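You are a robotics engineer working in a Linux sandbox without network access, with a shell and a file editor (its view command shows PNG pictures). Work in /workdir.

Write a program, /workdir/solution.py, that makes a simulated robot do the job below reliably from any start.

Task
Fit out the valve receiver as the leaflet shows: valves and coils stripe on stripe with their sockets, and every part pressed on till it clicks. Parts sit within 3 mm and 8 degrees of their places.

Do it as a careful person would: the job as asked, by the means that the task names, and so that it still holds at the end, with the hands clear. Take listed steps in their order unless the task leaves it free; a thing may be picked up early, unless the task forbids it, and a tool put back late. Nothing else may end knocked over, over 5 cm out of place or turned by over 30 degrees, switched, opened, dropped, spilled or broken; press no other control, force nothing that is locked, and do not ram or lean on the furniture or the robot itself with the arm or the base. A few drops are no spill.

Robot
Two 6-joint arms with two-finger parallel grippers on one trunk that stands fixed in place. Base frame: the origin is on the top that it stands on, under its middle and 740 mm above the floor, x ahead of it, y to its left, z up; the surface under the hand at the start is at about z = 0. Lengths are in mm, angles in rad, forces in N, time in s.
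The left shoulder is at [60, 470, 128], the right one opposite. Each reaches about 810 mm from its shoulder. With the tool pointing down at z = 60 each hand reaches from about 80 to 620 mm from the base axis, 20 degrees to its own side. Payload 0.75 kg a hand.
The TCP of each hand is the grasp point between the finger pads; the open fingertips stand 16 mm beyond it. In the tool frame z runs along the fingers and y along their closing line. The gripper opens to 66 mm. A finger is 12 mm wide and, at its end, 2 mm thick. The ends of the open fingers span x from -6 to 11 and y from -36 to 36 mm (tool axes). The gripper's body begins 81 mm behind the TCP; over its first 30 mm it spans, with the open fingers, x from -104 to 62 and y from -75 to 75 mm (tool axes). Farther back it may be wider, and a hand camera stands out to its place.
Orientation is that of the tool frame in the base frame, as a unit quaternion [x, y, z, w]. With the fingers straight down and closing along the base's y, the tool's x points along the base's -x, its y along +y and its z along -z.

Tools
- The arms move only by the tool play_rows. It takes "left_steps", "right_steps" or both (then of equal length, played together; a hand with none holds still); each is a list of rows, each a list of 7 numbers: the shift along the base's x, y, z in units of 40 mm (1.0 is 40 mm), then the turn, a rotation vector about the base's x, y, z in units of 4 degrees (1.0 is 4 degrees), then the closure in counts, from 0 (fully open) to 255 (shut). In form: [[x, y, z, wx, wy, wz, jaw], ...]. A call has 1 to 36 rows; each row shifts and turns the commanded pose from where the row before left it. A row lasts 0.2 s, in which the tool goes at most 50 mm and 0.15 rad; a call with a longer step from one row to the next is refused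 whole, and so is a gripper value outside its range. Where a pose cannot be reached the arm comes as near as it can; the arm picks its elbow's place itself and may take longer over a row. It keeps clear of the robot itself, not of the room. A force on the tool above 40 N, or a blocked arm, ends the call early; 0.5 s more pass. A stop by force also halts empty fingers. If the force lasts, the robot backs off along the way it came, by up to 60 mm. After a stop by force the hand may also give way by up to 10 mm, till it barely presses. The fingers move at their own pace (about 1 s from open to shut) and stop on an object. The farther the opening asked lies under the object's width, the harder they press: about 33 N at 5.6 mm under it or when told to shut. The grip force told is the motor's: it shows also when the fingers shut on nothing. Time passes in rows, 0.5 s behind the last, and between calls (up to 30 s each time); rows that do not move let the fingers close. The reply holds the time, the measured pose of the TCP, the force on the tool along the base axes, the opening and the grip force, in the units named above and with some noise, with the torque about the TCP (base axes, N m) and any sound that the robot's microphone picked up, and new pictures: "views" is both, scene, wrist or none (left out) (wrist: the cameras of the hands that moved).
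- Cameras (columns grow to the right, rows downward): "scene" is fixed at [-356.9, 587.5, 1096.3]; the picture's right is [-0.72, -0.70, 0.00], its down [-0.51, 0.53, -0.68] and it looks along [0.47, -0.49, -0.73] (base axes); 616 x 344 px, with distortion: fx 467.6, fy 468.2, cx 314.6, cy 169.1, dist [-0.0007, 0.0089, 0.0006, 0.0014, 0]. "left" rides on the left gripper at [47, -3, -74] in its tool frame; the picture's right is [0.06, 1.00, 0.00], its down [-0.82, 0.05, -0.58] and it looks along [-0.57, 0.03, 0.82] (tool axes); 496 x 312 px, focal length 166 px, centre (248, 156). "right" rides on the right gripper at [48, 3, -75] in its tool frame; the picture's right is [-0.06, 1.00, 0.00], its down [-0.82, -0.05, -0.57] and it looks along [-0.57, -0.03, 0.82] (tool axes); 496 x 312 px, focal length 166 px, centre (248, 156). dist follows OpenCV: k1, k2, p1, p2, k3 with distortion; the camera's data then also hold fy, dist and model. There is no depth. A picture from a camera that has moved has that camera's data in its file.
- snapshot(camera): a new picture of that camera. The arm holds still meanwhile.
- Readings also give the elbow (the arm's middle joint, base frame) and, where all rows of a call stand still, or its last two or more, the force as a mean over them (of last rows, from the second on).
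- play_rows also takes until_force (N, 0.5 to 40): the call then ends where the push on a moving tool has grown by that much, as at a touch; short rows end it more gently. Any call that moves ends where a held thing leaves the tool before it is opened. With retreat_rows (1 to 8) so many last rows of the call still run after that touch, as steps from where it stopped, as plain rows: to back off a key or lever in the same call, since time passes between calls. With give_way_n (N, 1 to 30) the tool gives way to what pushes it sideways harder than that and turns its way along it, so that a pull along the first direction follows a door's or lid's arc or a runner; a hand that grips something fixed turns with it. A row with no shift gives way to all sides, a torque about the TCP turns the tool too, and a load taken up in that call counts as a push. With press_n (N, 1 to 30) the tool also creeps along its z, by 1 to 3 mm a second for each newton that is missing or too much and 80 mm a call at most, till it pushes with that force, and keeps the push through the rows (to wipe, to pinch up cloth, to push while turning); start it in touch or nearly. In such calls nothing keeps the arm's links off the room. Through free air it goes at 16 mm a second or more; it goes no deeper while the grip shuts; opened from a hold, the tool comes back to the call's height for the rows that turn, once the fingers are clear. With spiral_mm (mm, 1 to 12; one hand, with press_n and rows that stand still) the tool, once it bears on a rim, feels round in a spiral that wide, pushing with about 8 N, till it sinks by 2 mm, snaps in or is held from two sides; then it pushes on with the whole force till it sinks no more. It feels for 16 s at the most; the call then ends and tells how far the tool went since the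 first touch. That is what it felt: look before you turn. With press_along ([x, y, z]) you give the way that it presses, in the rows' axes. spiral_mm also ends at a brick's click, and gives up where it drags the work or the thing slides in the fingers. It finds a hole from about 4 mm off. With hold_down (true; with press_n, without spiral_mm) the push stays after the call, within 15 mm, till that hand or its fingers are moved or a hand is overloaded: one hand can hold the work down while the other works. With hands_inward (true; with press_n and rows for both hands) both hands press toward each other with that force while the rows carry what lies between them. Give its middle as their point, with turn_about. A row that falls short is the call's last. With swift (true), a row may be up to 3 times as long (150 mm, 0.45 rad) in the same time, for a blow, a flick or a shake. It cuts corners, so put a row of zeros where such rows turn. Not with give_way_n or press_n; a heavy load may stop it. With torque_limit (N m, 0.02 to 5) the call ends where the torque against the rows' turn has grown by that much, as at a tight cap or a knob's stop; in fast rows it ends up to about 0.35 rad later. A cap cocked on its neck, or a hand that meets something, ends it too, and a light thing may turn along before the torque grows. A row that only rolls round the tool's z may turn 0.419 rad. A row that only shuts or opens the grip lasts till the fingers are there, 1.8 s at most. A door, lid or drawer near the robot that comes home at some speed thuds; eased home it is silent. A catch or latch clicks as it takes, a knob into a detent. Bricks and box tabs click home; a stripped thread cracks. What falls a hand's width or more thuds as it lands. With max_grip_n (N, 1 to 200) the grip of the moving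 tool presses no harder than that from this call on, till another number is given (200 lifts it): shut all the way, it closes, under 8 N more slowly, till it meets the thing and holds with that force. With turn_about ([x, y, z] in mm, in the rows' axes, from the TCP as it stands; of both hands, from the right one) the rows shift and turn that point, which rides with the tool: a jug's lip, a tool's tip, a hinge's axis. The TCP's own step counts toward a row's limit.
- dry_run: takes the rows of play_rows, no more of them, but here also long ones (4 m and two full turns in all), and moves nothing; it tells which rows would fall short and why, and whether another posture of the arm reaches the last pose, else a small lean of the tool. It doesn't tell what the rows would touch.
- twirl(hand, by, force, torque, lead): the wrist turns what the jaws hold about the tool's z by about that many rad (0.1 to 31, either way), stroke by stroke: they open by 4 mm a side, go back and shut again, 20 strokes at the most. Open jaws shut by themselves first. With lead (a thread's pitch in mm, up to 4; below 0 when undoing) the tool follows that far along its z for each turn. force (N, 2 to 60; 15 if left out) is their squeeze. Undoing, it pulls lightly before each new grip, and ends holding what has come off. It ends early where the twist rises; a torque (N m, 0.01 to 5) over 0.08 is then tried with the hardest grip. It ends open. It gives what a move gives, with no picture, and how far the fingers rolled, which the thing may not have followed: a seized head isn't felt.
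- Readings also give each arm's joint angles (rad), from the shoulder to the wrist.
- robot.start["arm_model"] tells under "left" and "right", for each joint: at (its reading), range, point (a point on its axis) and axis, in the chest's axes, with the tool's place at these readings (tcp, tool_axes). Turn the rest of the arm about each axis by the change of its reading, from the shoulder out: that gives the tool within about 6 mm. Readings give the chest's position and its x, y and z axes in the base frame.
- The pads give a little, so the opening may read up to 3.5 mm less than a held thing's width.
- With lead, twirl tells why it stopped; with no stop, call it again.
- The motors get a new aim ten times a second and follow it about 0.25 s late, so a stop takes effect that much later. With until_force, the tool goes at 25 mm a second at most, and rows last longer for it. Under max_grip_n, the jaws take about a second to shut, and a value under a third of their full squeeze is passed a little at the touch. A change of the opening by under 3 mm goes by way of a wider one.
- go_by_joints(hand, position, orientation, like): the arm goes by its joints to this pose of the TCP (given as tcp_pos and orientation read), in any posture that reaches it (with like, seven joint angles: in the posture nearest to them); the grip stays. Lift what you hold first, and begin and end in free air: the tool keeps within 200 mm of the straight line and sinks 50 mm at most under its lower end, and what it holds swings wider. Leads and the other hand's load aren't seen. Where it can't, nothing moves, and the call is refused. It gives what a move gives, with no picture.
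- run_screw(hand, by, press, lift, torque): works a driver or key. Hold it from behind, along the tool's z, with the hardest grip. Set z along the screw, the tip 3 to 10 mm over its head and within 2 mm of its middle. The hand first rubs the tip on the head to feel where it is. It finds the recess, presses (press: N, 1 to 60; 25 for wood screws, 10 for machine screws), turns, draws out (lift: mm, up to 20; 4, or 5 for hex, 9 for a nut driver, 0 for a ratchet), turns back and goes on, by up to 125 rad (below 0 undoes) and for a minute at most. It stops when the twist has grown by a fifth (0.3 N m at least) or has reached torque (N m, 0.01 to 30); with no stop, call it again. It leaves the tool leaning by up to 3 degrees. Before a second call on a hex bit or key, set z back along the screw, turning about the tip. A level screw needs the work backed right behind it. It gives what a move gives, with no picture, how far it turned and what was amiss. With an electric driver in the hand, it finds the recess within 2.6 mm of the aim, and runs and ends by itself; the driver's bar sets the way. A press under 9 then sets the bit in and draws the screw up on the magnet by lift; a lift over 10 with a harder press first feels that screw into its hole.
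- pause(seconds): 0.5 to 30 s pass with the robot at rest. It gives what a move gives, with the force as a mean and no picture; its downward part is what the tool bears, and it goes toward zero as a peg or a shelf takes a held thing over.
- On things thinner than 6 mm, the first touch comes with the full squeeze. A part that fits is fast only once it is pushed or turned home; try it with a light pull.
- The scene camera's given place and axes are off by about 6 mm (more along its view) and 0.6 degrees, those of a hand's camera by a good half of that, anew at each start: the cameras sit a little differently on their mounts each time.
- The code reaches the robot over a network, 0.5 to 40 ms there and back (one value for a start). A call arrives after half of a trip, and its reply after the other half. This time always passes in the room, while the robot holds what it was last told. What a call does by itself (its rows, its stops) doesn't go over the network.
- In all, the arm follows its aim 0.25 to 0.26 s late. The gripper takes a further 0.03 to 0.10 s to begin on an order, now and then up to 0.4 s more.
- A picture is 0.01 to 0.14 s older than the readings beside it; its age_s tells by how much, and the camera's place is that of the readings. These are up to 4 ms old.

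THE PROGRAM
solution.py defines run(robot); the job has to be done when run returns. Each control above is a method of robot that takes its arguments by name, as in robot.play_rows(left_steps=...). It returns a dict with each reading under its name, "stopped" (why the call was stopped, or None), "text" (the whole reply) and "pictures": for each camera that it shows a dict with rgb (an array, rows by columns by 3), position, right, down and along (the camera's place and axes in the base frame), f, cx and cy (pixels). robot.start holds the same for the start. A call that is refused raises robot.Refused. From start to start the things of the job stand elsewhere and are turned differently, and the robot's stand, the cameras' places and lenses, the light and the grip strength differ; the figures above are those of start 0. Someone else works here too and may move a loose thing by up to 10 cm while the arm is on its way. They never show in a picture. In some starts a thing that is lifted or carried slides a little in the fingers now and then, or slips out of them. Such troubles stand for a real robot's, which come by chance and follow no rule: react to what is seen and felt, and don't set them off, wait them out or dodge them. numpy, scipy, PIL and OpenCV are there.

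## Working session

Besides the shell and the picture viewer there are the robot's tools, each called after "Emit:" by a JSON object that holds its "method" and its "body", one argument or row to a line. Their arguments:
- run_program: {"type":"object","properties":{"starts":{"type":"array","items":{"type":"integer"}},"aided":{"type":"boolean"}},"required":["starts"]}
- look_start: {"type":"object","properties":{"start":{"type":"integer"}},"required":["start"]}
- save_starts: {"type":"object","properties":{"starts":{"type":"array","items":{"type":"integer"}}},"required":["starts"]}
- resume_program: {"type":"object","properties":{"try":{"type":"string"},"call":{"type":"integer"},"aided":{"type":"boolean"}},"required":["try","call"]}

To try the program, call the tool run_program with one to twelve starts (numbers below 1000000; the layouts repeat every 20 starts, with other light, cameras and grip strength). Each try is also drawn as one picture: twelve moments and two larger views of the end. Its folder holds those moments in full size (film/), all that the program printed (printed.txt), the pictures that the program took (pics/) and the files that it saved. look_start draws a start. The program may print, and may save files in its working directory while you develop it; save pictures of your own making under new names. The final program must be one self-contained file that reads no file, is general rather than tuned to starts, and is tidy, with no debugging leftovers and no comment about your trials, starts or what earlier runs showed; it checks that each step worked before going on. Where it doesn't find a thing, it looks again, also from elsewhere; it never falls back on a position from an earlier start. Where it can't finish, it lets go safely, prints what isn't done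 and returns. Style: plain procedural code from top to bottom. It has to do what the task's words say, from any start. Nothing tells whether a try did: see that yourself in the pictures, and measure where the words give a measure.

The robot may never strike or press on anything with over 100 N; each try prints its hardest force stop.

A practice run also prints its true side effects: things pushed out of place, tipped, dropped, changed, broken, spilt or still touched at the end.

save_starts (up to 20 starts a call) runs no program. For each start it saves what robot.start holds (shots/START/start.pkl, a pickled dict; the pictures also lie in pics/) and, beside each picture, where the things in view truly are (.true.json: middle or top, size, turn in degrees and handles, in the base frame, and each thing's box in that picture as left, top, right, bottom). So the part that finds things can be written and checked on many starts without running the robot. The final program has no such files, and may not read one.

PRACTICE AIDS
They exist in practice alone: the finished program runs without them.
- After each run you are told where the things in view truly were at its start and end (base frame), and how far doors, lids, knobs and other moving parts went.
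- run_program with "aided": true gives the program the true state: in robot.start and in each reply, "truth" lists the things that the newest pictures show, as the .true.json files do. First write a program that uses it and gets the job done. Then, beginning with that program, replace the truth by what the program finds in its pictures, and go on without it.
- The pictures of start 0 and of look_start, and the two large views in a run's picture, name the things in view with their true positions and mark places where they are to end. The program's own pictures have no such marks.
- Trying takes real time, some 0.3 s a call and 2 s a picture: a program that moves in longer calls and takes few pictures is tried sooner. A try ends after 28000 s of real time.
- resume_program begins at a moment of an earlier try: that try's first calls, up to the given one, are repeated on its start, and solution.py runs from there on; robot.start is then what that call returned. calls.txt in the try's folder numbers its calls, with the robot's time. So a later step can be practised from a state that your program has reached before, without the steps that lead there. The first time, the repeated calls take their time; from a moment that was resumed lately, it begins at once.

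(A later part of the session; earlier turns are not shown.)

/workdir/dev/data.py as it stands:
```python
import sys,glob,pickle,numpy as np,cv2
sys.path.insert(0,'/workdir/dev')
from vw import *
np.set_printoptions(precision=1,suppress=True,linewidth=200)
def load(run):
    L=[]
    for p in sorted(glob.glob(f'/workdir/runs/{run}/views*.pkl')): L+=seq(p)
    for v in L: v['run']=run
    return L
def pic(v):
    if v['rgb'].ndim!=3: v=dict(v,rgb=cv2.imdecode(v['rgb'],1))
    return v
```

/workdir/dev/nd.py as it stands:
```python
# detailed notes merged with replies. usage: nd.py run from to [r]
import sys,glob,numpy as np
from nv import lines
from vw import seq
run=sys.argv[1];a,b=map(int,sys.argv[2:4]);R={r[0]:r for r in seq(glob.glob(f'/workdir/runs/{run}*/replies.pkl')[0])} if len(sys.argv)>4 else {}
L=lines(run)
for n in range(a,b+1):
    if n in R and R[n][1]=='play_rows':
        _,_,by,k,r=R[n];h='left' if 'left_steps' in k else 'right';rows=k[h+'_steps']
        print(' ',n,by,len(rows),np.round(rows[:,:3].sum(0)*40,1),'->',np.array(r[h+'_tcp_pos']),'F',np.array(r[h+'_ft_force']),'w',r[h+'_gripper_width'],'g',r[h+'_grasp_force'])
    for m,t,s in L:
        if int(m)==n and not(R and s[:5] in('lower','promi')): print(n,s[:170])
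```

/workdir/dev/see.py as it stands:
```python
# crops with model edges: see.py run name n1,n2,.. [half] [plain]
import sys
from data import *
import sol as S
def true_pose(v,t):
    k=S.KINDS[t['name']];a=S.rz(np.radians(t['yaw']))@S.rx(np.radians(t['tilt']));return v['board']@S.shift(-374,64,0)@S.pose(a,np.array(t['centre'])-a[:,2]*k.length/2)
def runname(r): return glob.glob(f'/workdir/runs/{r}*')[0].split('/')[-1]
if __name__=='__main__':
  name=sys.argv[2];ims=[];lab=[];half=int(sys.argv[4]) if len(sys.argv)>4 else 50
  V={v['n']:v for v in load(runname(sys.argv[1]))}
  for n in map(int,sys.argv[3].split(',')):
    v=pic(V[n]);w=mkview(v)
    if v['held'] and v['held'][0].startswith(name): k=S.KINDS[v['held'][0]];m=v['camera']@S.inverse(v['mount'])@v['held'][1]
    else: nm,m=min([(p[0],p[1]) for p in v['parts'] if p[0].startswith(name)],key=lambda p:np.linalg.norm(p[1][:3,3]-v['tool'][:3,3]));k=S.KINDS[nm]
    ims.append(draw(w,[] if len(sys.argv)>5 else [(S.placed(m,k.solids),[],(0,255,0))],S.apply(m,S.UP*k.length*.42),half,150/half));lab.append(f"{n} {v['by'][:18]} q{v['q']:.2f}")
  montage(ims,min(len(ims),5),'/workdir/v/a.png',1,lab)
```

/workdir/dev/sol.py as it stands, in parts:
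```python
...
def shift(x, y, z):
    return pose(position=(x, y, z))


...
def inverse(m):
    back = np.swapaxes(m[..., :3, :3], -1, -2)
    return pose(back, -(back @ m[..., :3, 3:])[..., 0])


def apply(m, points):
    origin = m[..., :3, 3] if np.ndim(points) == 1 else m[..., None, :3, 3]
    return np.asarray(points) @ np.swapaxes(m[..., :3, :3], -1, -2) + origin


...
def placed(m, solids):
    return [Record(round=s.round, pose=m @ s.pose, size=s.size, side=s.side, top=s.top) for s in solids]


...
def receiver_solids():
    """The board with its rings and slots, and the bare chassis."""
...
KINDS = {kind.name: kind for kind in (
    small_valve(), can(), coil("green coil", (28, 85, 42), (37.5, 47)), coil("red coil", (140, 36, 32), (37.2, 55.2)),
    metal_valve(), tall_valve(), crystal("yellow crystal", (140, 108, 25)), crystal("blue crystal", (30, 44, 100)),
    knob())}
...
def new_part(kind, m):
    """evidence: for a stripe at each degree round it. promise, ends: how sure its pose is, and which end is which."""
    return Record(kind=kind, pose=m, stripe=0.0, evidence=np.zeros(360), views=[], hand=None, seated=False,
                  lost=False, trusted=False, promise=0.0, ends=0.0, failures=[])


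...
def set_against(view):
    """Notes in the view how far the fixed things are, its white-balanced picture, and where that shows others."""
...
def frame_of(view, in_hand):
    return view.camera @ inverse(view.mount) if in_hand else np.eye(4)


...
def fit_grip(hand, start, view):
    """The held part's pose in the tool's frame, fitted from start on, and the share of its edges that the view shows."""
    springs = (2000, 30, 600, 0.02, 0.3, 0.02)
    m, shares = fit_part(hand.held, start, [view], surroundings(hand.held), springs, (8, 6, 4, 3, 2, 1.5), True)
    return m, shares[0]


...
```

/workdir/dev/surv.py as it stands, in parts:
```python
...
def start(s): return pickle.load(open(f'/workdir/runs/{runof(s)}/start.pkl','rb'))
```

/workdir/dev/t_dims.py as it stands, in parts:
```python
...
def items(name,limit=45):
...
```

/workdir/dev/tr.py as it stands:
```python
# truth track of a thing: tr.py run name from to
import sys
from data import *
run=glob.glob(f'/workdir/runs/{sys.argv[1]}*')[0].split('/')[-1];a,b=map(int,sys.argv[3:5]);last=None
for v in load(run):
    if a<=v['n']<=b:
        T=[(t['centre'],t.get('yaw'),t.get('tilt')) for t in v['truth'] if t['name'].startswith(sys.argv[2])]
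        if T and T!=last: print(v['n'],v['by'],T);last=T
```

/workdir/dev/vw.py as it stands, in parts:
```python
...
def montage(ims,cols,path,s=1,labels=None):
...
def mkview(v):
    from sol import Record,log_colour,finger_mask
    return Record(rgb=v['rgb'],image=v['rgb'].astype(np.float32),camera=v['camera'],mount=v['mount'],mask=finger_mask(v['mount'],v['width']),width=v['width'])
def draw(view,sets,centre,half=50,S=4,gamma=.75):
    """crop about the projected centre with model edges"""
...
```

View /workdir/v/a.png

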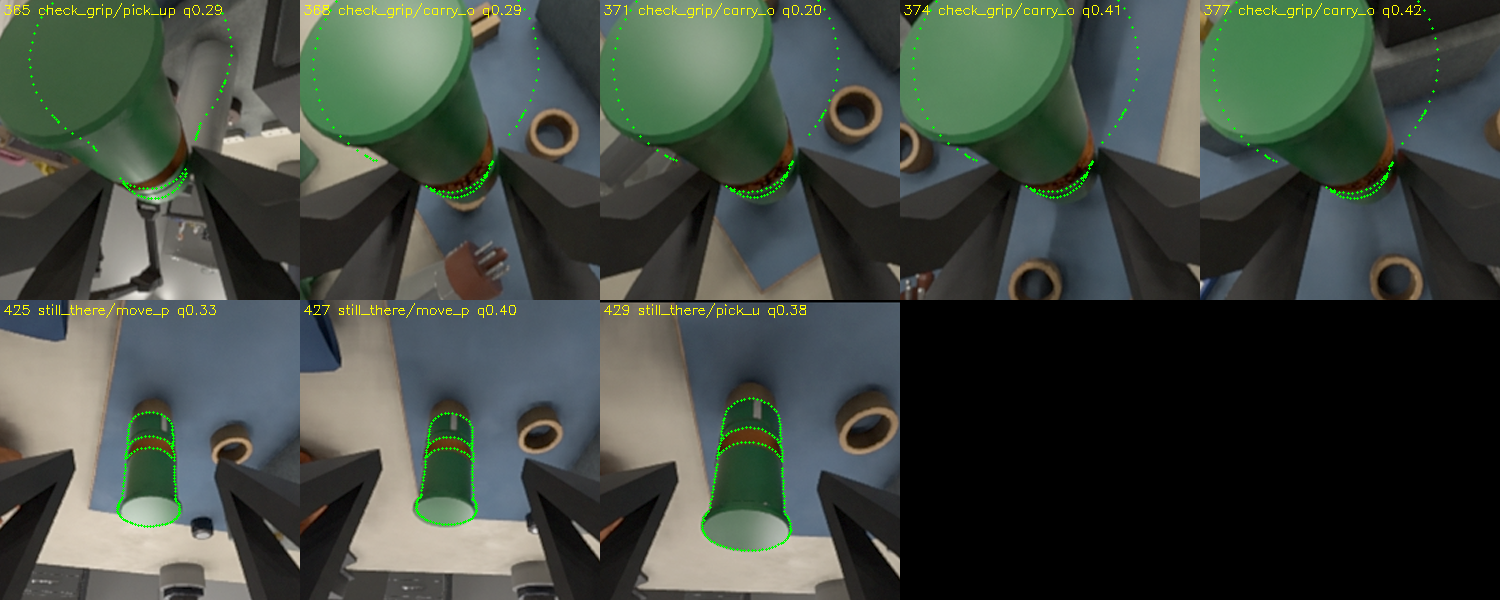

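```bash
cd /workdir/dev; python3 nd.py 017_start43 224 295 r | cut -c1-170 | grep -v -e 'swoop \[' -e ' lower ' -e 'travel [0-9] '| head -70; python3 tr.py 017_start43 red 200 300 | head; python3 tr.py 017_start43 receiver\ ch 200 700 | head -5;  python3 tr.py 017_start43 scree 200 700 | head -8
```

```text
224 left [-0.2 -0.3 -0.2] [-0.3 0.6 -0.0]
224 STEP 4 red coil
224 choice red coil 12.47 right (501,-250,77 h-179 l21 r0) 49.22
  225 travel 23 [  51.3 -181.1  -62.7] -> [ 485.5 -255.4  145.9] F [14.2  7.   2.8] w 65.7 g 0.0
226 seen [0.2 -0.2 -0.5] [0.0 0.9 0.0] stripe 0.00 190.00 1.00
226 choice red coil 11.87 right (501,-249,90 h-74 l21 r0) 63.22
  227 travel 32 [-11.2  32.5  52.7] -> [ 476.6 -222.1  197.6] F [11.8  9.6  4.4] w 65.7 g 0.0
229 seen [-0.2 0.0 -0.9] [-0.3 -0.4 0.0] stripe -0.05 316.00 1.00
229 choice red coil 9.69 right (499,-252,74 h45 l31 r0) 48.03
  230 travel 32 [-21.9 -53.5 -11.6] -> [ 452.  -277.5  123.6] F [6.1 3.4 0.2] w 65.7 g 0.1
232 seen [0.0 -0.1 0.1] [0.0 0.1 -0.0] stripe -0.05 144.00 1.00
232 choice red coil 11.62 right (501,-249,90 h-74 l21 r0) 63.22
  233 travel 32 [26.3 58.5 27.6] -> [ 472.1 -226.1  136.4] F [-7.8 -6.1 -2.1] w 65.7 g 0.0
235 seen [-0.2 0.4 0.1] [0.2 0.2 -0.0] stripe 0.08 35.00 1.00
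235 choice red coil 9.06 right (502,-251,76 h135 l22 r0) 49.22
  236 travel 32 [ 28.3 -52.6  26.9] -> [ 505.8 -274.   169.9] F [3.1 1.5 2.4] w 65.7 g 0.1
238 seen [0.0 -0.5 0.1] [-0.2 -0.1 0.0] stripe 0.08 133.00 1.00
238 choice red coil 12.35 right (501,-249,90 h-89 l21 r0) 63.22
  239 travel 32 [-19.2  57.8  80.6] -> [ 489.5 -224.2  190.4] F [-3.5 -3.5 -3. ] w 65.7 g 0.1
241 seen [-0.2 0.4 -0.3] [0.3 0.3 -0.0] stripe 0.48 156.94 1.00
241 choice red coil 9.82 right (500,-249,90 h-59 l21 r0) 63.22
243 seen [0.1 -0.3 0.1] [-0.3 -0.1 0.0] stripe 0.42 156.71 1.00
245 seen [-0.1 0.6 0.5] [0.1 -0.0 -0.0] stripe 0.42 156.74 1.00
245 pick open 65.00 pose [500.3 -250.0 11.1] [0.01 -0.00 1.00]
  246 swoop 7 [ -0.8   3.1 -19.8] -> [ 480.3 -252.4  108.8] F [ 0.9 -0.6  3. ] w 65.7 g 0.2
  247 swoop 7 [  1.1  -0.2 -15.8] -> [ 481.8 -252.4   92.9] F [0.6 0.9 2.5] w 65.7 g 0.1
  249 set_opening 2 [0. 0. 0.] -> [ 481.8 -253.4   88.3] F [-2.4  0.4  3.5] w 29.5 g 32.5
249 shut 29.50 expected 30
  250 rise 2 [ 0.6  4.9 61.6] -> [ 476.3 -252.9  105. ] F [ -2.9  -3.1 -32.9] w 29.8 g 32.9
251    true held [1.5 0.9 1.3] 157.00 2
251 share 0.38 0.38
251 grip 0.03 29.80 [28.3 1.9 73.7] [-0.35 -0.01 -0.94] stripe 0.21 102.00
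251 target 17.82 False [492.9 -314.0 9.3] [0.00 0.00 1.00]
  252 travel 30 [ -3.9 -65.9  15.1] -> [ 478.9 -300.3  158.1] F [3.8 0.9 1.9] w 0.0 g 26.2
252 !! play_rows stopped in row 22 (right hand): the held thing left the tool; the commanded pose is now the measured one None
253    true held [19.3 50.8 -70.6] 161.00 1
  254 set_opening 2 [0. 0. 0.] -> [ 477.8 -300.1  158. ] F [-4.9 -1.2 -1.2] w 65.7 g 0.0
  255 rise 2 [ 2.8  0.7 36.4] -> [ 479.9 -299.3  193.1] F [-9.  -2.6 -3.1] w 65.7 g 0.0
255 LOST red coil [481.8 -306.0 35.5]
  258 travel 17 [-59.6  94.   34.2] -> [ 399.8 -253.3  186.9] F [ 4.6  4.9 -0.4] w 65.7 g 0.1
  260 travel 22 [110.2 -41.4  16.6] -> [ 507.9 -296.   206.7] F [-9.1 -1.  -3.7] w 65.7 g 0.1
  264 travel 26 [ -26.  -162.4   19.7] -> [ 526.7 -412.6  190.8] F [ 9.9 -0.2  2. ] w 65.7 g 0.1
  266 travel 13 [-260.5  -15.3   58.1] -> [ 265.4 -428.4  261.6] F [ 3.7 -0.8  2.8] w 65.7 g 0.0
266 picked [[red coil [500.8 -256.7 52.1] 0.71 1.00]]
266 choice red coil 11.87 right (501,-255,91 h-59 l21 r-1) 63.22
  267 travel 11 [ 205.9  200.9 -123.6] -> [ 465.1 -229.6  133.7] F [-5.7 -5.3 -1. ] w 65.7 g 0.0
268 seen [0.6 0.2 0.9] [-0.0 -0.4 0.0] stripe 0.14 205.00 1.00
270 seen [-0.8 0.9 0.2] [0.4 0.5 -0.0] stripe 0.10 65.00 1.00
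270 pick open 65.00 pose [499.7 -255.7 13.3] [0.02 -0.00 1.00]
  271 swoop 7 [ -0.7   2.6 -19.4] -> [ 482.8 -257.6  112.6] F [0.8 0.8 3.3] w 65.7 g 0.1
  272 swoop 7 [ -1.2  -0.7 -17.4] -> [ 480.8 -258.2   93.9] F [1.8 0.8 2.2] w 65.7 g 0.1
  274 set_opening 2 [0. 0. 0.] -> [ 481.5 -259.5   90.1] F [-2.3 -0.6  4.2] w 29.7 g 32.8
274 shut 29.70 expected 30
  275 rise 2 [ 0.6  4.9 61.5] -> [ 474.2 -260.   107.9] F [ -0.9  -1.6 -33.5] w 30.0 g 32.6
276    true held [2.0 0.1 1.0] 160.00 3
276 share 0.44 0.44
276 grip 0.03 30.00 [25.8 2.6 73.8] [-0.33 -0.03 -0.94] stripe 0.10 63.00
276 target 18.39 False [492.9 -314.0 9.3] [0.00 0.00 1.00]
277 !! play_rows stopped in row 3 (right hand): the force on the tool passed its limit at 40 N (the readings are from after the stop); the commanded pose is now the measu
278    true held [0.5 2.3 -0.8] 158.00 3
278 share 0.46 0.46
278 grip 0.02 30.40 [27.6 4.6 74.1] [-0.34 -0.05 -0.94] stripe 0.12 59.00
278 target 18.39 False [492.3 -247.3 9.3] [0.00 0.00 1.00]
280    true held [0.1 -0.1 -1.1] 159.00 4
280 share 0.52 0.52
280 grip 0.03 30.40 [26.5 4.7 76.0] [-0.31 -0.06 -0.95] stripe -0.00 52.00
280 line up (492,-248,89 h-74 l18 r-3) True
  281 swoop 7 [-6.1  6.1  9.5] -> [ 480.6 -257.8   97. ] F [ 18.4   1.4 -27.5] w 30.1 g 33.2
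  282 swoop 7 [-7.3  6.2 12.7] -> [ 480.5 -259.    95.7] F [ -3.4  -4.4 -14.9] w 30.0 g 32.7
282 !! play_rows stopped in row 5 (right hand): the force on the tool passed its limit at 40 N (the readings are from after the stop); the commanded pose is now the measu
205 check_grip/pick_up [([480.0, -251.0, 52.0], 157.0, 1)]
251 check_grip/pick_up [([475.0, -253.0, 68.0], 157.0, 2)]
253 check_grip/carry_on [([481.0, -258.0, 54.0], 161.0, 1)]
276 check_grip/pick_up [([473.0, -261.0, 71.0], 160.0, 3)]
278 check_grip/carry_on [([461.0, -269.0, 55.0], 158.0, 3)]
280 check_grip/put_down [([477.0, -258.0, 65.0], 159.0, 4)]
283 check_grip/carry_on [([478.0, -259.0, 56.0], 155.0, 4)]
285 check_grip/carry_on [([466.0, -266.0, 56.0], 154.0, 5)]
287 check_grip/carry_on [([512.0, -165.0, 181.0], 174.0, 8)]
289 check_grip/carry_on [([509.0, -177.0, 149.0], 161.0, 7)]
205 check_grip/pick_up [([374.0, -64.0, 65.0], -90.0, 0)]
251 check_grip/pick_up [([371.0, -64.0, 75.0], -91.0, 2)]
253 check_grip/carry_on [([374.0, -71.0, 65.0], -90.0, 0)]
276 check_grip/pick_up [([369.0, -71.0, 75.0], -91.0, 2)]
278 check_grip/carry_on [([361.0, -78.0, 65.0], -93.0, 0)]
205 check_grip/pick_up [([432.0, 52.0, 106.0], -135.0, 0), ([517.0, -121.0, 123.0], 155.0, 0)]
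207 check_grip/press_home [([432.0, 52.0, 106.0], -135.0, 0), ([438.0, -73.0, 213.0], 156.0, 1)]
224 leave_seated/press_home [([432.0, 52.0, 106.0], -135.0, 0), ([432.0, -76.0, 106.0], 156.0, 0)]
251 check_grip/pick_up [([430.0, 53.0, 111.0], -135.0, 2), ([428.0, -75.0, 116.0], 156.0, 2)]
253 check_grip/carry_on [([432.0, 45.0, 106.0], -135.0, 0), ([432.0, -83.0, 106.0], 156.0, 0)]
276 check_grip/pick_up [([429.0, 45.0, 112.0], -136.0, 2), ([426.0, -83.0, 116.0], 155.0, 2)]
278 check_grip/carry_on [([424.0, 36.0, 106.0], -137.0, 0), ([418.0, -92.0, 106.0], 154.0, 0)]
280 check_grip/put_down [([430.0, 45.0, 109.0], -135.0, 1), ([429.0, -83.0, 112.0], 156.0, 1)]
```

```bash
cd /workdir/dev; python3 nd.py 017_start45 431 442 r | cut -c1-150 | grep -v -e 'swoop \[' -e ' lower '; python3 tr.py 017_start45 black 425 460 | head -5; echo; python3 nd.py 017_start44 284 312 r | cut -c1-150 | grep -v -e 'swoop \[' -e ' lower ' -e rock -e push_home| head -24; python3 tr.py 017_start44 red 270 330 | head -5; echo; python3 nd.py 017_start44 345 356 r | cut -c1-150 | head -20
```

```text
  431 travel 3 [-31.1 -18.3 -29.5] -> [ 180.6 -235.6  103.2] F [ 3.4  4.3 -0.9] w 65.7 g 0.1
432 seen [1.7 -0.1 0.3] [-0.1 -0.3 -0.0] stripe 1.39 125.18 1.00
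432 pick open 65.00 pose [199.0 -232.5 1.2] [-0.01 -0.01 1.00]
  433 swoop 7 [  3.9   1.6 -19.3] -> [ 183.8 -230.8   88.2] F [0.7 0.8 2. ] w 65.7 g 0.2
  434 swoop 7 [ 0.8 -3.1 -8.3] -> [ 184.7 -234.8   80.2] F [1.1 0.4 2.6] w 65.7 g 0.0
  436 set_opening 2 [0. 0. 0.] -> [ 185.5 -234.6   74.9] F [-0.3 -0.2  2.6] w 23.7 g 27.0
436 shut 23.70 expected 26.00
  437 rise 2 [ 3.7  2.8 55.3] -> [ 187.5 -234.2  122.5] F [ 0.2  0.5 -3. ] w 12.9 g 0.1
438    true held [-9.6 11.7 -47.4] 119.00 24
438 share 0.12 0.12
438 grip 0.00 12.90 [26.1 0.0 68.5] [-0.37 -0.00 -0.93] stripe 0.00 314.00
438 target 13.56 False [488.9 -316.0 9.3] [0.00 0.00 1.00]
  439 travel 14 [284.  -83.9 -13. ] -> [ 188.2 -233.   125.8] F [0.7 0.8 2.4] w 0.0 g 19.5
439 !! play_rows stopped in row 1 (right hand): the held thing left the tool; the commanded pose is now the measured one None
440    true held [-64.4 72.4 -77.7] -50.00 95
  441 set_opening 2 [0. 0. 0.] -> [ 187.7 -233.6  124.8] F [1.7 1.6 2. ] w 66.1 g 0.0
  442 rise 2 [ 0.4 -2.8 51.6] -> [ 187.  -236.5  168.7] F [-0.4 -0.1 -3.2] w 66.1 g 0.0
442 LOST black metal valve [202.9 -231.0 42.1]
426 leave_seated/press_home [([184.0, -230.0, 42.0], 125.0, 0)]
438 check_grip/pick_up [([177.0, -219.0, 43.0], 119.0, 24)]
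440 check_grip/carry_on [([123.0, -157.0, 16.0], -50.0, 95)]

284    true held [-1.1 0.9 1.2] -86.00 0
284 share 0.62 0.62
284 grip 0.45 29.50 [29.7 -0.7 72.4] [-0.40 0.01 -0.92] stripe 1.46 19.67
284 target 9.55 True [466.1 -50.9 61.0] [0.00 0.00 1.00]
  285 travel 14 [-47.7 302.7  34. ] -> [428.5  -9.3 162.3] F [ 7.3 10.8  1.4] w 29.5 g 32.9
286    true held [-0.5 0.9 0.3] -90.00 2
286 share 0.64 0.64
286 grip 0.44 29.50 [30.1 -0.6 72.4] [-0.41 0.01 -0.91] stripe 1.42 19.89
286 line up (463,-52,139 h10 l24 r0) True
  287 swoop 7 [ 0.4 -4.2 -0.9] -> [429.1 -14.1 161.9] F [ 7.4 11.7  1.6] w 29.5 g 33.1
292 push [-0.3 -0.2 1.0] [0.9 -0.5 0.1] 1.20 []
293 push [-1.2 -0.4 0.7] [1.1 -0.7 -0.0] -0.80 []
294 push [-2.5 -0.6 0.5] [1.5 -1.1 -0.0] 4.30 []
295 push [-3.1 -0.7 0.5] [1.8 -1.2 0.2] 5.50 []
296 push [-2.9 -0.3 0.7] [2.7 -1.7 0.3] 4.30 []
297 push [-3.1 -0.4 0.7] [2.8 -1.8 0.3] 8.10 []
298 push [-2.4 -0.0 0.8] [3.4 -2.4 0.3] 10.60 []
299 push [-2.3 0.1 1.0] [3.6 -2.5 0.3] 11.90 []
300 push [-1.8 -0.2 1.2] [4.2 -3.1 0.3] 14.40 []
  302 holds_fast 4 [0. 0. 0.] -> [416.6 -21.  124.3] F [0.2 3.9 4.3] w 26.6 g 3.7
  303 holds_fast 3 [0. 0. 6.] -> [415.7 -21.8 124.1] F [-2.8  0.  -1.2] w 26.7 g 3.4
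  304 holds_fast 3 [0. 0. 6.] -> [412.4 -20.9 126.6] F [1.5 4.9 2. ] w 16.4 g 0.1
304 !! play_rows stopped in row 3 (right hand): the held thing left the tool; the commanded pose is now the measured one None
  305 holds_fast 3 [0. 0. 6.] -> [410.8 -22.2 126.9] F [-2.2 -4.1 -2.5] w 0.1 g 17.1
276 still_there/move_part [([473.0, -313.0, 51.0], -86.0, 0)]
284 check_grip/pick_up [([475.0, -314.0, 99.0], -86.0, 0)]
286 check_grip/press_home [([431.0, -8.0, 125.0], -90.0, 2)]
307 holds_fast/press_home [([434.0, -11.0, 103.0], -90.0, 4)]
310 check_grip/press_home [([432.0, -12.0, 102.0], -90.0, 0)]

345 left [3.8 1.2 -1.2] [0.2 -3.4 -0.0]
345 STEP 5 green coil
345 choice green coil 20.65 right (237,-317,28 h-153 l-22 r29) 50.76
  346 travel 20 [-171.   480.3   31.9] -> [259.3 470.9 272.7] F [ 4.  -0.8  2.3] w 42.8 g 0.0
  347 travel 30 [ -72.3  130.7 -199.8] -> [ 171.7 -258.8   72.6] F [-0.4  0.5  1.9] w 65.4 g 0.1
348 seen [-3.2 0.7 -2.8] [-1.5 1.4 1.9] stripe 0.00 2.00 0.76
  349 travel 4 [ 26.3 -22.4 -16.8] -> [ 196.8 -280.6   55. ] F [-0.8  0.8  2.6] w 37.3 g 0.1
350 seen [0.3 -0.4 -1.0] [-0.3 0.6 -0.3] stripe 0.00 5.00 0.76
350 pick open 37.00 pose [283.9 -288.7 32.0] [-0.80 -0.57 -0.18]
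  351 swoop 7 [  0.3   1.1 -19.5] -> [ 199.7 -280.1   36.7] F [-0.5 -1.7 10.8] w 36.4 g 0.1
351 swoop [2.4 -0.6 9.1] [0.1 -0.0 0.0] 10.80
  352 swoop 7 [-2.4  0.6 -5.1] -> [ 196.9 -276.7   38.2] F [-6.4 -9.  31.9] w 34.8 g 0.0
352 swoop [-0.6 2.8 10.4] [0.2 -0.2 1.2] 31.90
  353 swoop 7 [ 0.6 -2.8 -6.4] -> [ 198.2 -280.    36.6] F [-1.3 -0.7  9. ] w 35.7 g 0.1
353 !! play_rows stopped in row 7 (right hand): the force on the tool passed its limit at 48 N (the readings are from after the stop); the commanded p
  354 rise 3 [-0.7  5.8 74.6] -> [ 197.3 -276.1  105.2] F [ 0.3 -0.7 -2.1] w 36.8 g 0.1
354 choice green coil 21.27 right (236,-320,28 h-147 l-18 r15) 50.76
  355 travel 5 [-16.1   0.2 -28.7] -> [ 179.3 -272.7   81.6] F [-0.2  3.8 -0.9] w 66.0 g 0.0
356 seen [0.0 0.0 0.0] [0.0 0.0 0.0] stripe 0.00 5.00 0.76
356 LOST green coil [251.8 -311.4 24.9]
```

```bash
cd /workdir/dev; cat > rep.py <<'E'
# restore the program's state from a logged view
from see import *
cv2.setNumThreads(1)
def restore(v,against=False):
    v=pic(v);w=S.world;w.board=v['board'];w.receiver=S.placed(w.board,S.receiver_solids());w.parts=[];w.fixtures=[]
    hand=S.Record(side=v['side'],held=None,grip=np.eye(4))
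    for name,m,stripe,seated,held in v['parts']:
        p=S.new_part(S.KINDS[name],m);p.stripe=stripe;p.seated=seated;p.ends=1;w.parts.append(p)
        if held: p.hand=hand;hand.held=p;hand.grip=v['held'][1]
    view=mkview(v);view.quality=v['q']
    if against: S.set_against(view)
    return hand,view
def TRUE(v): return S.shift(374,-64,0)@S.inverse(v['board'])
def error(v,kind,m):
    """true minus estimated: centre, tilt, yaw"""
    m=TRUE(v)@m;c=S.apply(m,S.UP*kind.length/2);T=[t for t in v['truth'] if t['name']==kind.name]
    if not T: return None
    t=min(T,key=lambda t:np.linalg.norm(c-t['centre']))
    return np.array(t['centre'])-c,t['tilt'],np.degrees(np.arccos(m[2,2].clip(-1,1))),t['yaw'],np.degrees(np.arctan2(m[1,0],m[0,0]))
def runs(pattern): return [p.split('/')[-1] for p in sorted(glob.glob(f'/workdir/runs/{pattern}*'))]
E
cat > t_cry.py <<'E'
from rep import *
for run in runs('017'):
  for v in load(run):
    if v['held'] and 'crystal' in v['held'][0] and v['by'].startswith('check_grip') and v['n']<900:
        hand,view=restore(v);F=S.frame_of(view,True);e0=error(v,hand.held.kind,F@hand.grip)
        if e0 is None or v['width']<10: continue
        g,s=S.fit_grip(hand,hand.grip,view);e=error(v,hand.held.kind,F@g);R=F[:3,:3]
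        print(run[-2:],v['n'],v['by'][11:15],'q%.2f'%v['q'],'prior',e0[0]@R,'fit',e[0]@R,'tilt true %d prior %.0f fit %.0f'%(e[1],e0[2],e[2]),'s%.2f'%s,'slant %d'%np.degrees(np.arctan2(g[0,2],-g[2,2])))
E
python3 t_cry.py | head -60
```

```text
40 668 pick q0.00 prior [-2.4  0.6 -3. ] fit [-3.1  0.4 -1.1] tilt true 90 prior 92 fit 94 s0.68 slant -62
40 670 pres q0.38 prior [ 2.1 -0.2  0.9] fit [ 1.  -0.1  2.1] tilt true 5 prior 1 fit 6 s0.68 slant -69
40 680 pres q0.36 prior [-1.   0.3  1.6] fit [-0.7  0.2  1.3] tilt true 9 prior 2 fit 1 s0.71 slant -67
40 689 pres q0.36 prior [2.2 0.1 2.7] fit [ 1.1 -0.   2.1] tilt true 6 prior 1 fit 2 s0.68 slant -68
40 698 pres q0.35 prior [0.7 0.6 1.8] fit [-0.6  0.6  1.2] tilt true 7 prior 1 fit 1 s0.65 slant -67
40 707 pres q0.37 prior [-0.8  0.6  1.8] fit [-0.8  0.6  1.9] tilt true 7 prior 2 fit 2 s0.66 slant -68
40 717 pres q0.37 prior [-0.4  0.9  2. ] fit [-0.4  0.9  2. ] tilt true 7 prior 2 fit 2 s0.66 slant -68
40 726 carr q0.38 prior [-1.4  1.1  1.3] fit [-1.2  1.2  1.3] tilt true 8 prior 1 fit 1 s0.70 slant -67
40 728 put_ q0.00 prior [-1.5 -1.7  2.4] fit [-1.6 -1.9  2.6] tilt true 83 prior 90 fit 89 s0.67 slant -66
40 745 pick q0.11 prior [ 0.6 -1.6  0.5] fit [-1.4 -1.8  1.4] tilt true 88 prior 88 fit 90 s0.74 slant -52
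40 747 pres q0.36 prior [2.  0.6 2.4] fit [2.4 0.6 1.3] tilt true 3 prior 1 fit 2 s0.67 slant -54
40 767 pick q0.29 prior [ 7.4 -1.3  1.1] fit [ 7.5 -1.2  1.8] tilt true 90 prior 95 fit 108 s0.35 slant -95
40 770 pres q0.37 prior [4.3 0.4 1. ] fit [1.4 0.  3.3] tilt true 22 prior 1 fit 17 s0.63 slant -72
41 600 pick q0.24 prior [-1.9 -0.3 -0.1] fit [-2.7 -0.4  0.9] tilt true 89 prior 93 fit 91 s0.74 slant -60
41 602 pres q0.38 prior [0.2 0.2 1.2] fit [ 0.1 -0.2  1. ] tilt true 2 prior 1 fit 4 s0.75 slant -64
41 611 pres q0.36 prior [0.1 0.4 1.2] fit [0.2 0.5 0.8] tilt true 5 prior 1 fit 3 s0.77 slant -65
41 621 pres q0.34 prior [-0.5  0.1  0.7] fit [-0.7  0.2  1.4] tilt true 7 prior 1 fit 0 s0.78 slant -64
41 631 pres q0.36 prior [0.1 0.2 1.5] fit [0.5 0.3 0.8] tilt true 6 prior 1 fit 3 s0.75 slant -66
41 684 pick q0.43 prior [-0.3  0.9  0.1] fit [ 2.1  0.8 -3.4] tilt true 0 prior 0 fit 8 s0.68 slant -49
41 686 pres q0.39 prior [ 2.3  0.9 -2.5] fit [ 2.   0.9 -2.4] tilt true 8 prior 0 fit 3 s0.70 slant -52
41 734 pick q0.43 prior [-1.8  0.9 -1.3] fit [ 1.1  0.8 -2.8] tilt true 0 prior 1 fit 7 s0.70 slant -48
41 736 pres q0.38 prior [ 1.9  0.7 -2.3] fit [ 2.2  0.7 -3.1] tilt true 7 prior 0 fit 1 s0.69 slant -49
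41 786 pick q0.42 prior [0.7 0.7 0.2] fit [ 2.   0.4 -1.9] tilt true 0 prior 1 fit 7 s0.72 slant -49
41 788 pres q0.37 prior [ 1.7  0.2 -1.8] fit [ 1.1  0.3 -0.9] tilt true 7 prior 1 fit 3 s0.75 slant -52
41 839 pick q0.40 prior [ 0.3 -0.2 -0.2] fit [ 1.8 -0.4 -2.6] tilt true 1 prior 1 fit 8 s0.70 slant -49
41 841 pres q0.39 prior [ 2.5  0.3 -3. ] fit [ 2.7  0.3 -3.7] tilt true 8 prior 0 fit 1 s0.74 slant -50
41 891 pick q0.41 prior [-0.5  0.  -0.9] fit [ 1.5 -0.3 -2.1] tilt true 0 prior 1 fit 7 s0.73 slant -49
41 893 pres q0.37 prior [ 1.5 -0.  -2.1] fit [ 1.4 -0.  -2.1] tilt true 7 prior 0 fit 1 s0.76 slant -49
42 648 pick q0.00 prior [1.2 2.3 0.2] fit [ 1.4  2.  -0.5] tilt true 5 prior 3 fit 4 s0.75 slant -21
42 650 pres q0.45 prior [ 0.3  0.4 -0.1] fit [-0.5  0.2  1.4] tilt true 3 prior 1 fit 2 s0.65 slant -20
42 670 pick q0.44 prior [-0.5  1.5 -0.1] fit [0.3 1.3 2.7] tilt true 89 prior 92 fit 95 s0.72 slant -75
42 673 pres q0.37 prior [-1.2 -0.3  4.7] fit [-0.4 -0.5  2.2] tilt true 11 prior 1 fit 1 s0.75 slant -75
42 682 pres q0.36 prior [-0.4 -0.5  2. ] fit [-0.5 -0.6  2.3] tilt true 9 prior 1 fit 1 s0.76 slant -75
42 691 pres q0.34 prior [-0.1 -0.5  2. ] fit [ 0.  -0.4  1.7] tilt true 9 prior 1 fit 2 s0.76 slant -75
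42 719 pres q0.38 prior [-10.7  -0.7  -0.5] fit [-9.8 -0.6 -3.4] tilt true 38 prior 2 fit 2 s0.31 slant -75
42 735 pres q0.38 prior [-8.4  0.4  5.7] fit [-6.7  0.7  3. ] tilt true 69 prior 4 fit 2 s0.49 slant -68
42 762 pres q0.38 prior [-8.9 -0.1  7.7] fit [-11.   -0.6  11.5] tilt true 68 prior 8 fit 14 s0.42 slant -82
42 776 carr q0.37 prior [-10.5  -0.7   8.5] fit [-11.1  -0.8   9.4] tilt true 81 prior 1 fit 1 s0.38 slant -82
42 853 pick q0.35 prior [-3.9  2.9 -2. ] fit [-2.2  2.5 -1.3] tilt true 91 prior 91 fit 95 s0.79 slant 104
42 855 put_ q0.20 prior [0.1 1.9 1. ] fit [-0.   1.8  1.3] tilt true 86 prior 90 fit 90 s0.75 slant 103
42 871 pick q0.40 prior [-1.2 -3.5  0.6] fit [-0.4 -3.9 -0.7] tilt true 89 prior 92 fit 92 s0.76 slant -52
42 873 pres q0.37 prior [0.7 0.8 0.4] fit [ 0.7  0.8 -0.1] tilt true 4 prior 1 fit 3 s0.70 slant -54
44 871 pick q0.42 prior [-2.2 -1.   0.8] fit [ 1.9 -1.2  0.4] tilt true 90 prior 91 fit 85 s0.59 slant -115
44 873 put_ q0.00 prior [ 2.  -1.9  0.9] fit [ 1.6 -1.8  1.1] tilt true 94 prior 89 fit 91 s0.68 slant -116
44 889 pick q0.40 prior [ 0.7 -2.5 -0.5] fit [-0.8 -2.6  1.2] tilt true 89 prior 90 fit 92 s0.69 slant -53
44 891 pres q0.31 prior [ 0.6 -0.   1.7] fit [1.2 0.  0.1] tilt true 4 prior 1 fit 3 s0.69 slant -55
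45 514 pick q0.19 prior [-0.3  1.4  2.9] fit [-1.1  1.   2.1] tilt true 89 prior 93 fit 93 s0.72 slant -81
45 516 pres q0.33 prior [1.1 0.8 1.2] fit [1.4 0.8 0.4] tilt true 5 prior 2 fit 2 s0.67 slant -82
45 535 pick q0.00 prior [ 0.9  0.1 -0.2] fit [-1.9 -0.8  4. ] tilt true 90 prior 93 fit 94 s0.45 slant -83
45 538 pres q0.40 prior [ 3.8 -0.5  0.1] fit [ 1.4 -0.7  1.1] tilt true 9 prior 0 fit 13 s0.75 slant -83
```

```bash
cd /workdir/dev; cat > t_cry2.py <<'E'
from rep import *
ims=[]
for run,ns in (('017_start41',(684,600,891,786)),('017_start42',(648,670)),('017_start44',(889,)),('017_start45',(514,))):
  for v in load(run):
    if v['n'] in ns:
        hand,view=restore(v);F=S.frame_of(view,True);k=hand.held.kind;g,s=S.fit_grip(hand,hand.grip,view);m=F@hand.grip
        ims.append(draw(view,[(S.placed(F@g,k.solids),[],(255,0,0))],S.apply(m,S.UP*20),37,5))
montage(ims,4,'/workdir/v/a.png')
E
python3 t_cry2.py
```

```text
(no output)
```

View /workdir/v/a.png

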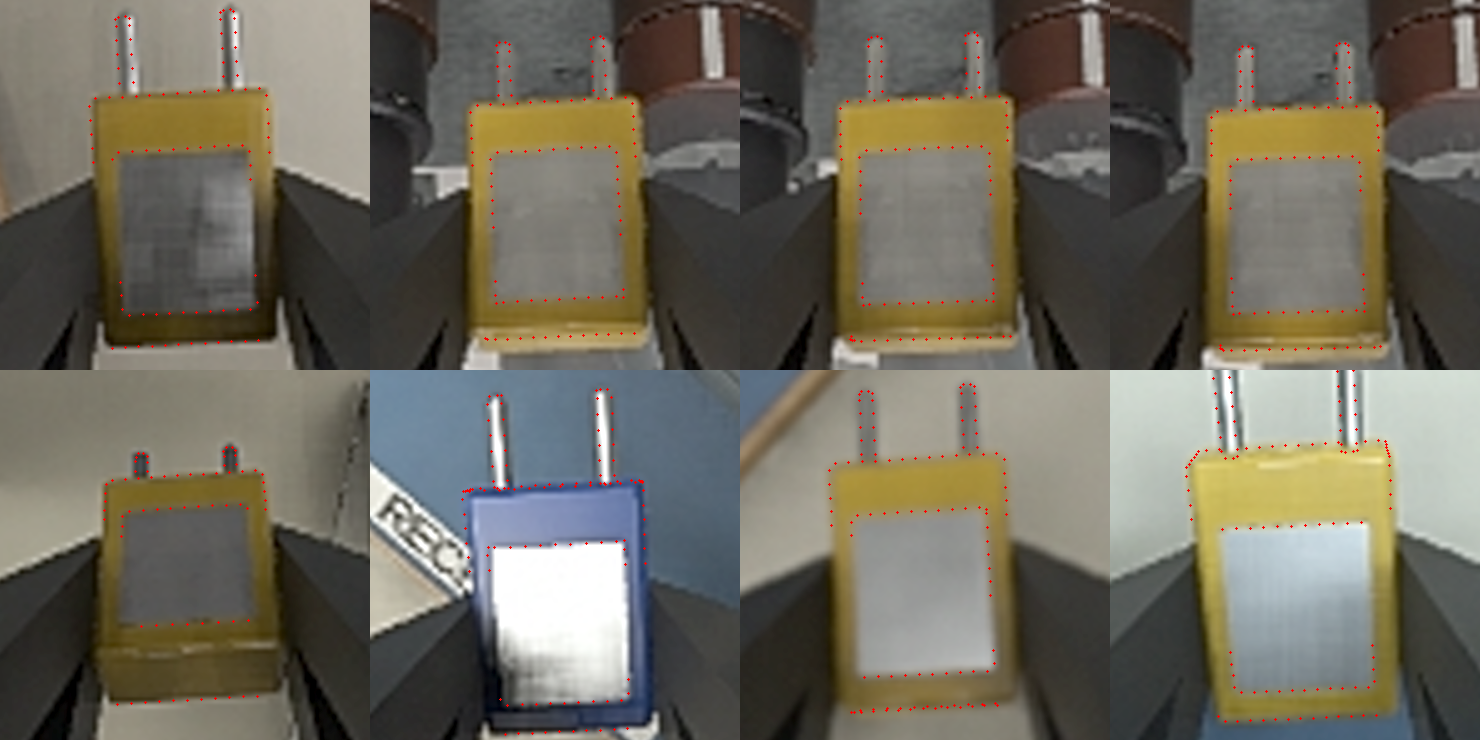

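```bash
cd /workdir
cd dev; python3 - <<'E'
from rep import *
import json
d={}
for v in load('017_start45'):
    for t in v['truth']:
        if t.get('tilt')==0: d.setdefault(t['name'],set()).add(tuple(t.get('size',())))
for k,s in d.items(): print(k,list(s)[:4])
print(v['truth'][0])
for s in (2,9,25,31):
    st=pickle.load(open(f'/workdir/shots/{s}/start.pkl','rb')) if glob.glob(f'/workdir/shots/{s}/start.pkl') else None
    if st: print(s,[(st['pictures'][h]['f'],st['pictures'][h]['cx'],st['pictures'][h]['cy']) for h in('left','right')])
E
```

```text
black metal valve [(32.0, 32.0, 84.0)]
red coil [(33.0, 33.0, 80.0)]
screening can [(42.0, 42.0, 93.0)]
fluted knob [(30.0, 30.0, 21.0)]
receiver chassis [(290.0, 176.0, 112.0)]
blue work board [(580.0, 320.0, 25.0)]
receiver leaflet [(420.0, 193.0, 265.0)]
grey caddy [(184.0, 368.0, 42.0)]
folded blue t-shirt [(286.0, 372.0, 20.0)]
small valve [(30.0, 30.0, 82.0)]
green coil [(33.0, 33.0, 80.0)]
tall valve [(42.0, 45.0, 112.0)]
yellow crystal [(21.0, 10.0, 39.0)]
blue crystal [(21.0, 10.0, 39.0)]
{'name': 'small valve', 'centre': [432.0, -76.0, 102.0], 'size': [30.0, 30.0, 82.0], 'yaw': -91.0, 'tilt': 0, 'foot_top_z': [61.0, 143.0]}
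2 [(166.0, 248.0, 156.0), (166.0, 248.0, 156.0)]
9 [(166.0, 248.0, 156.0), (166.0, 248.0, 156.0)]
```

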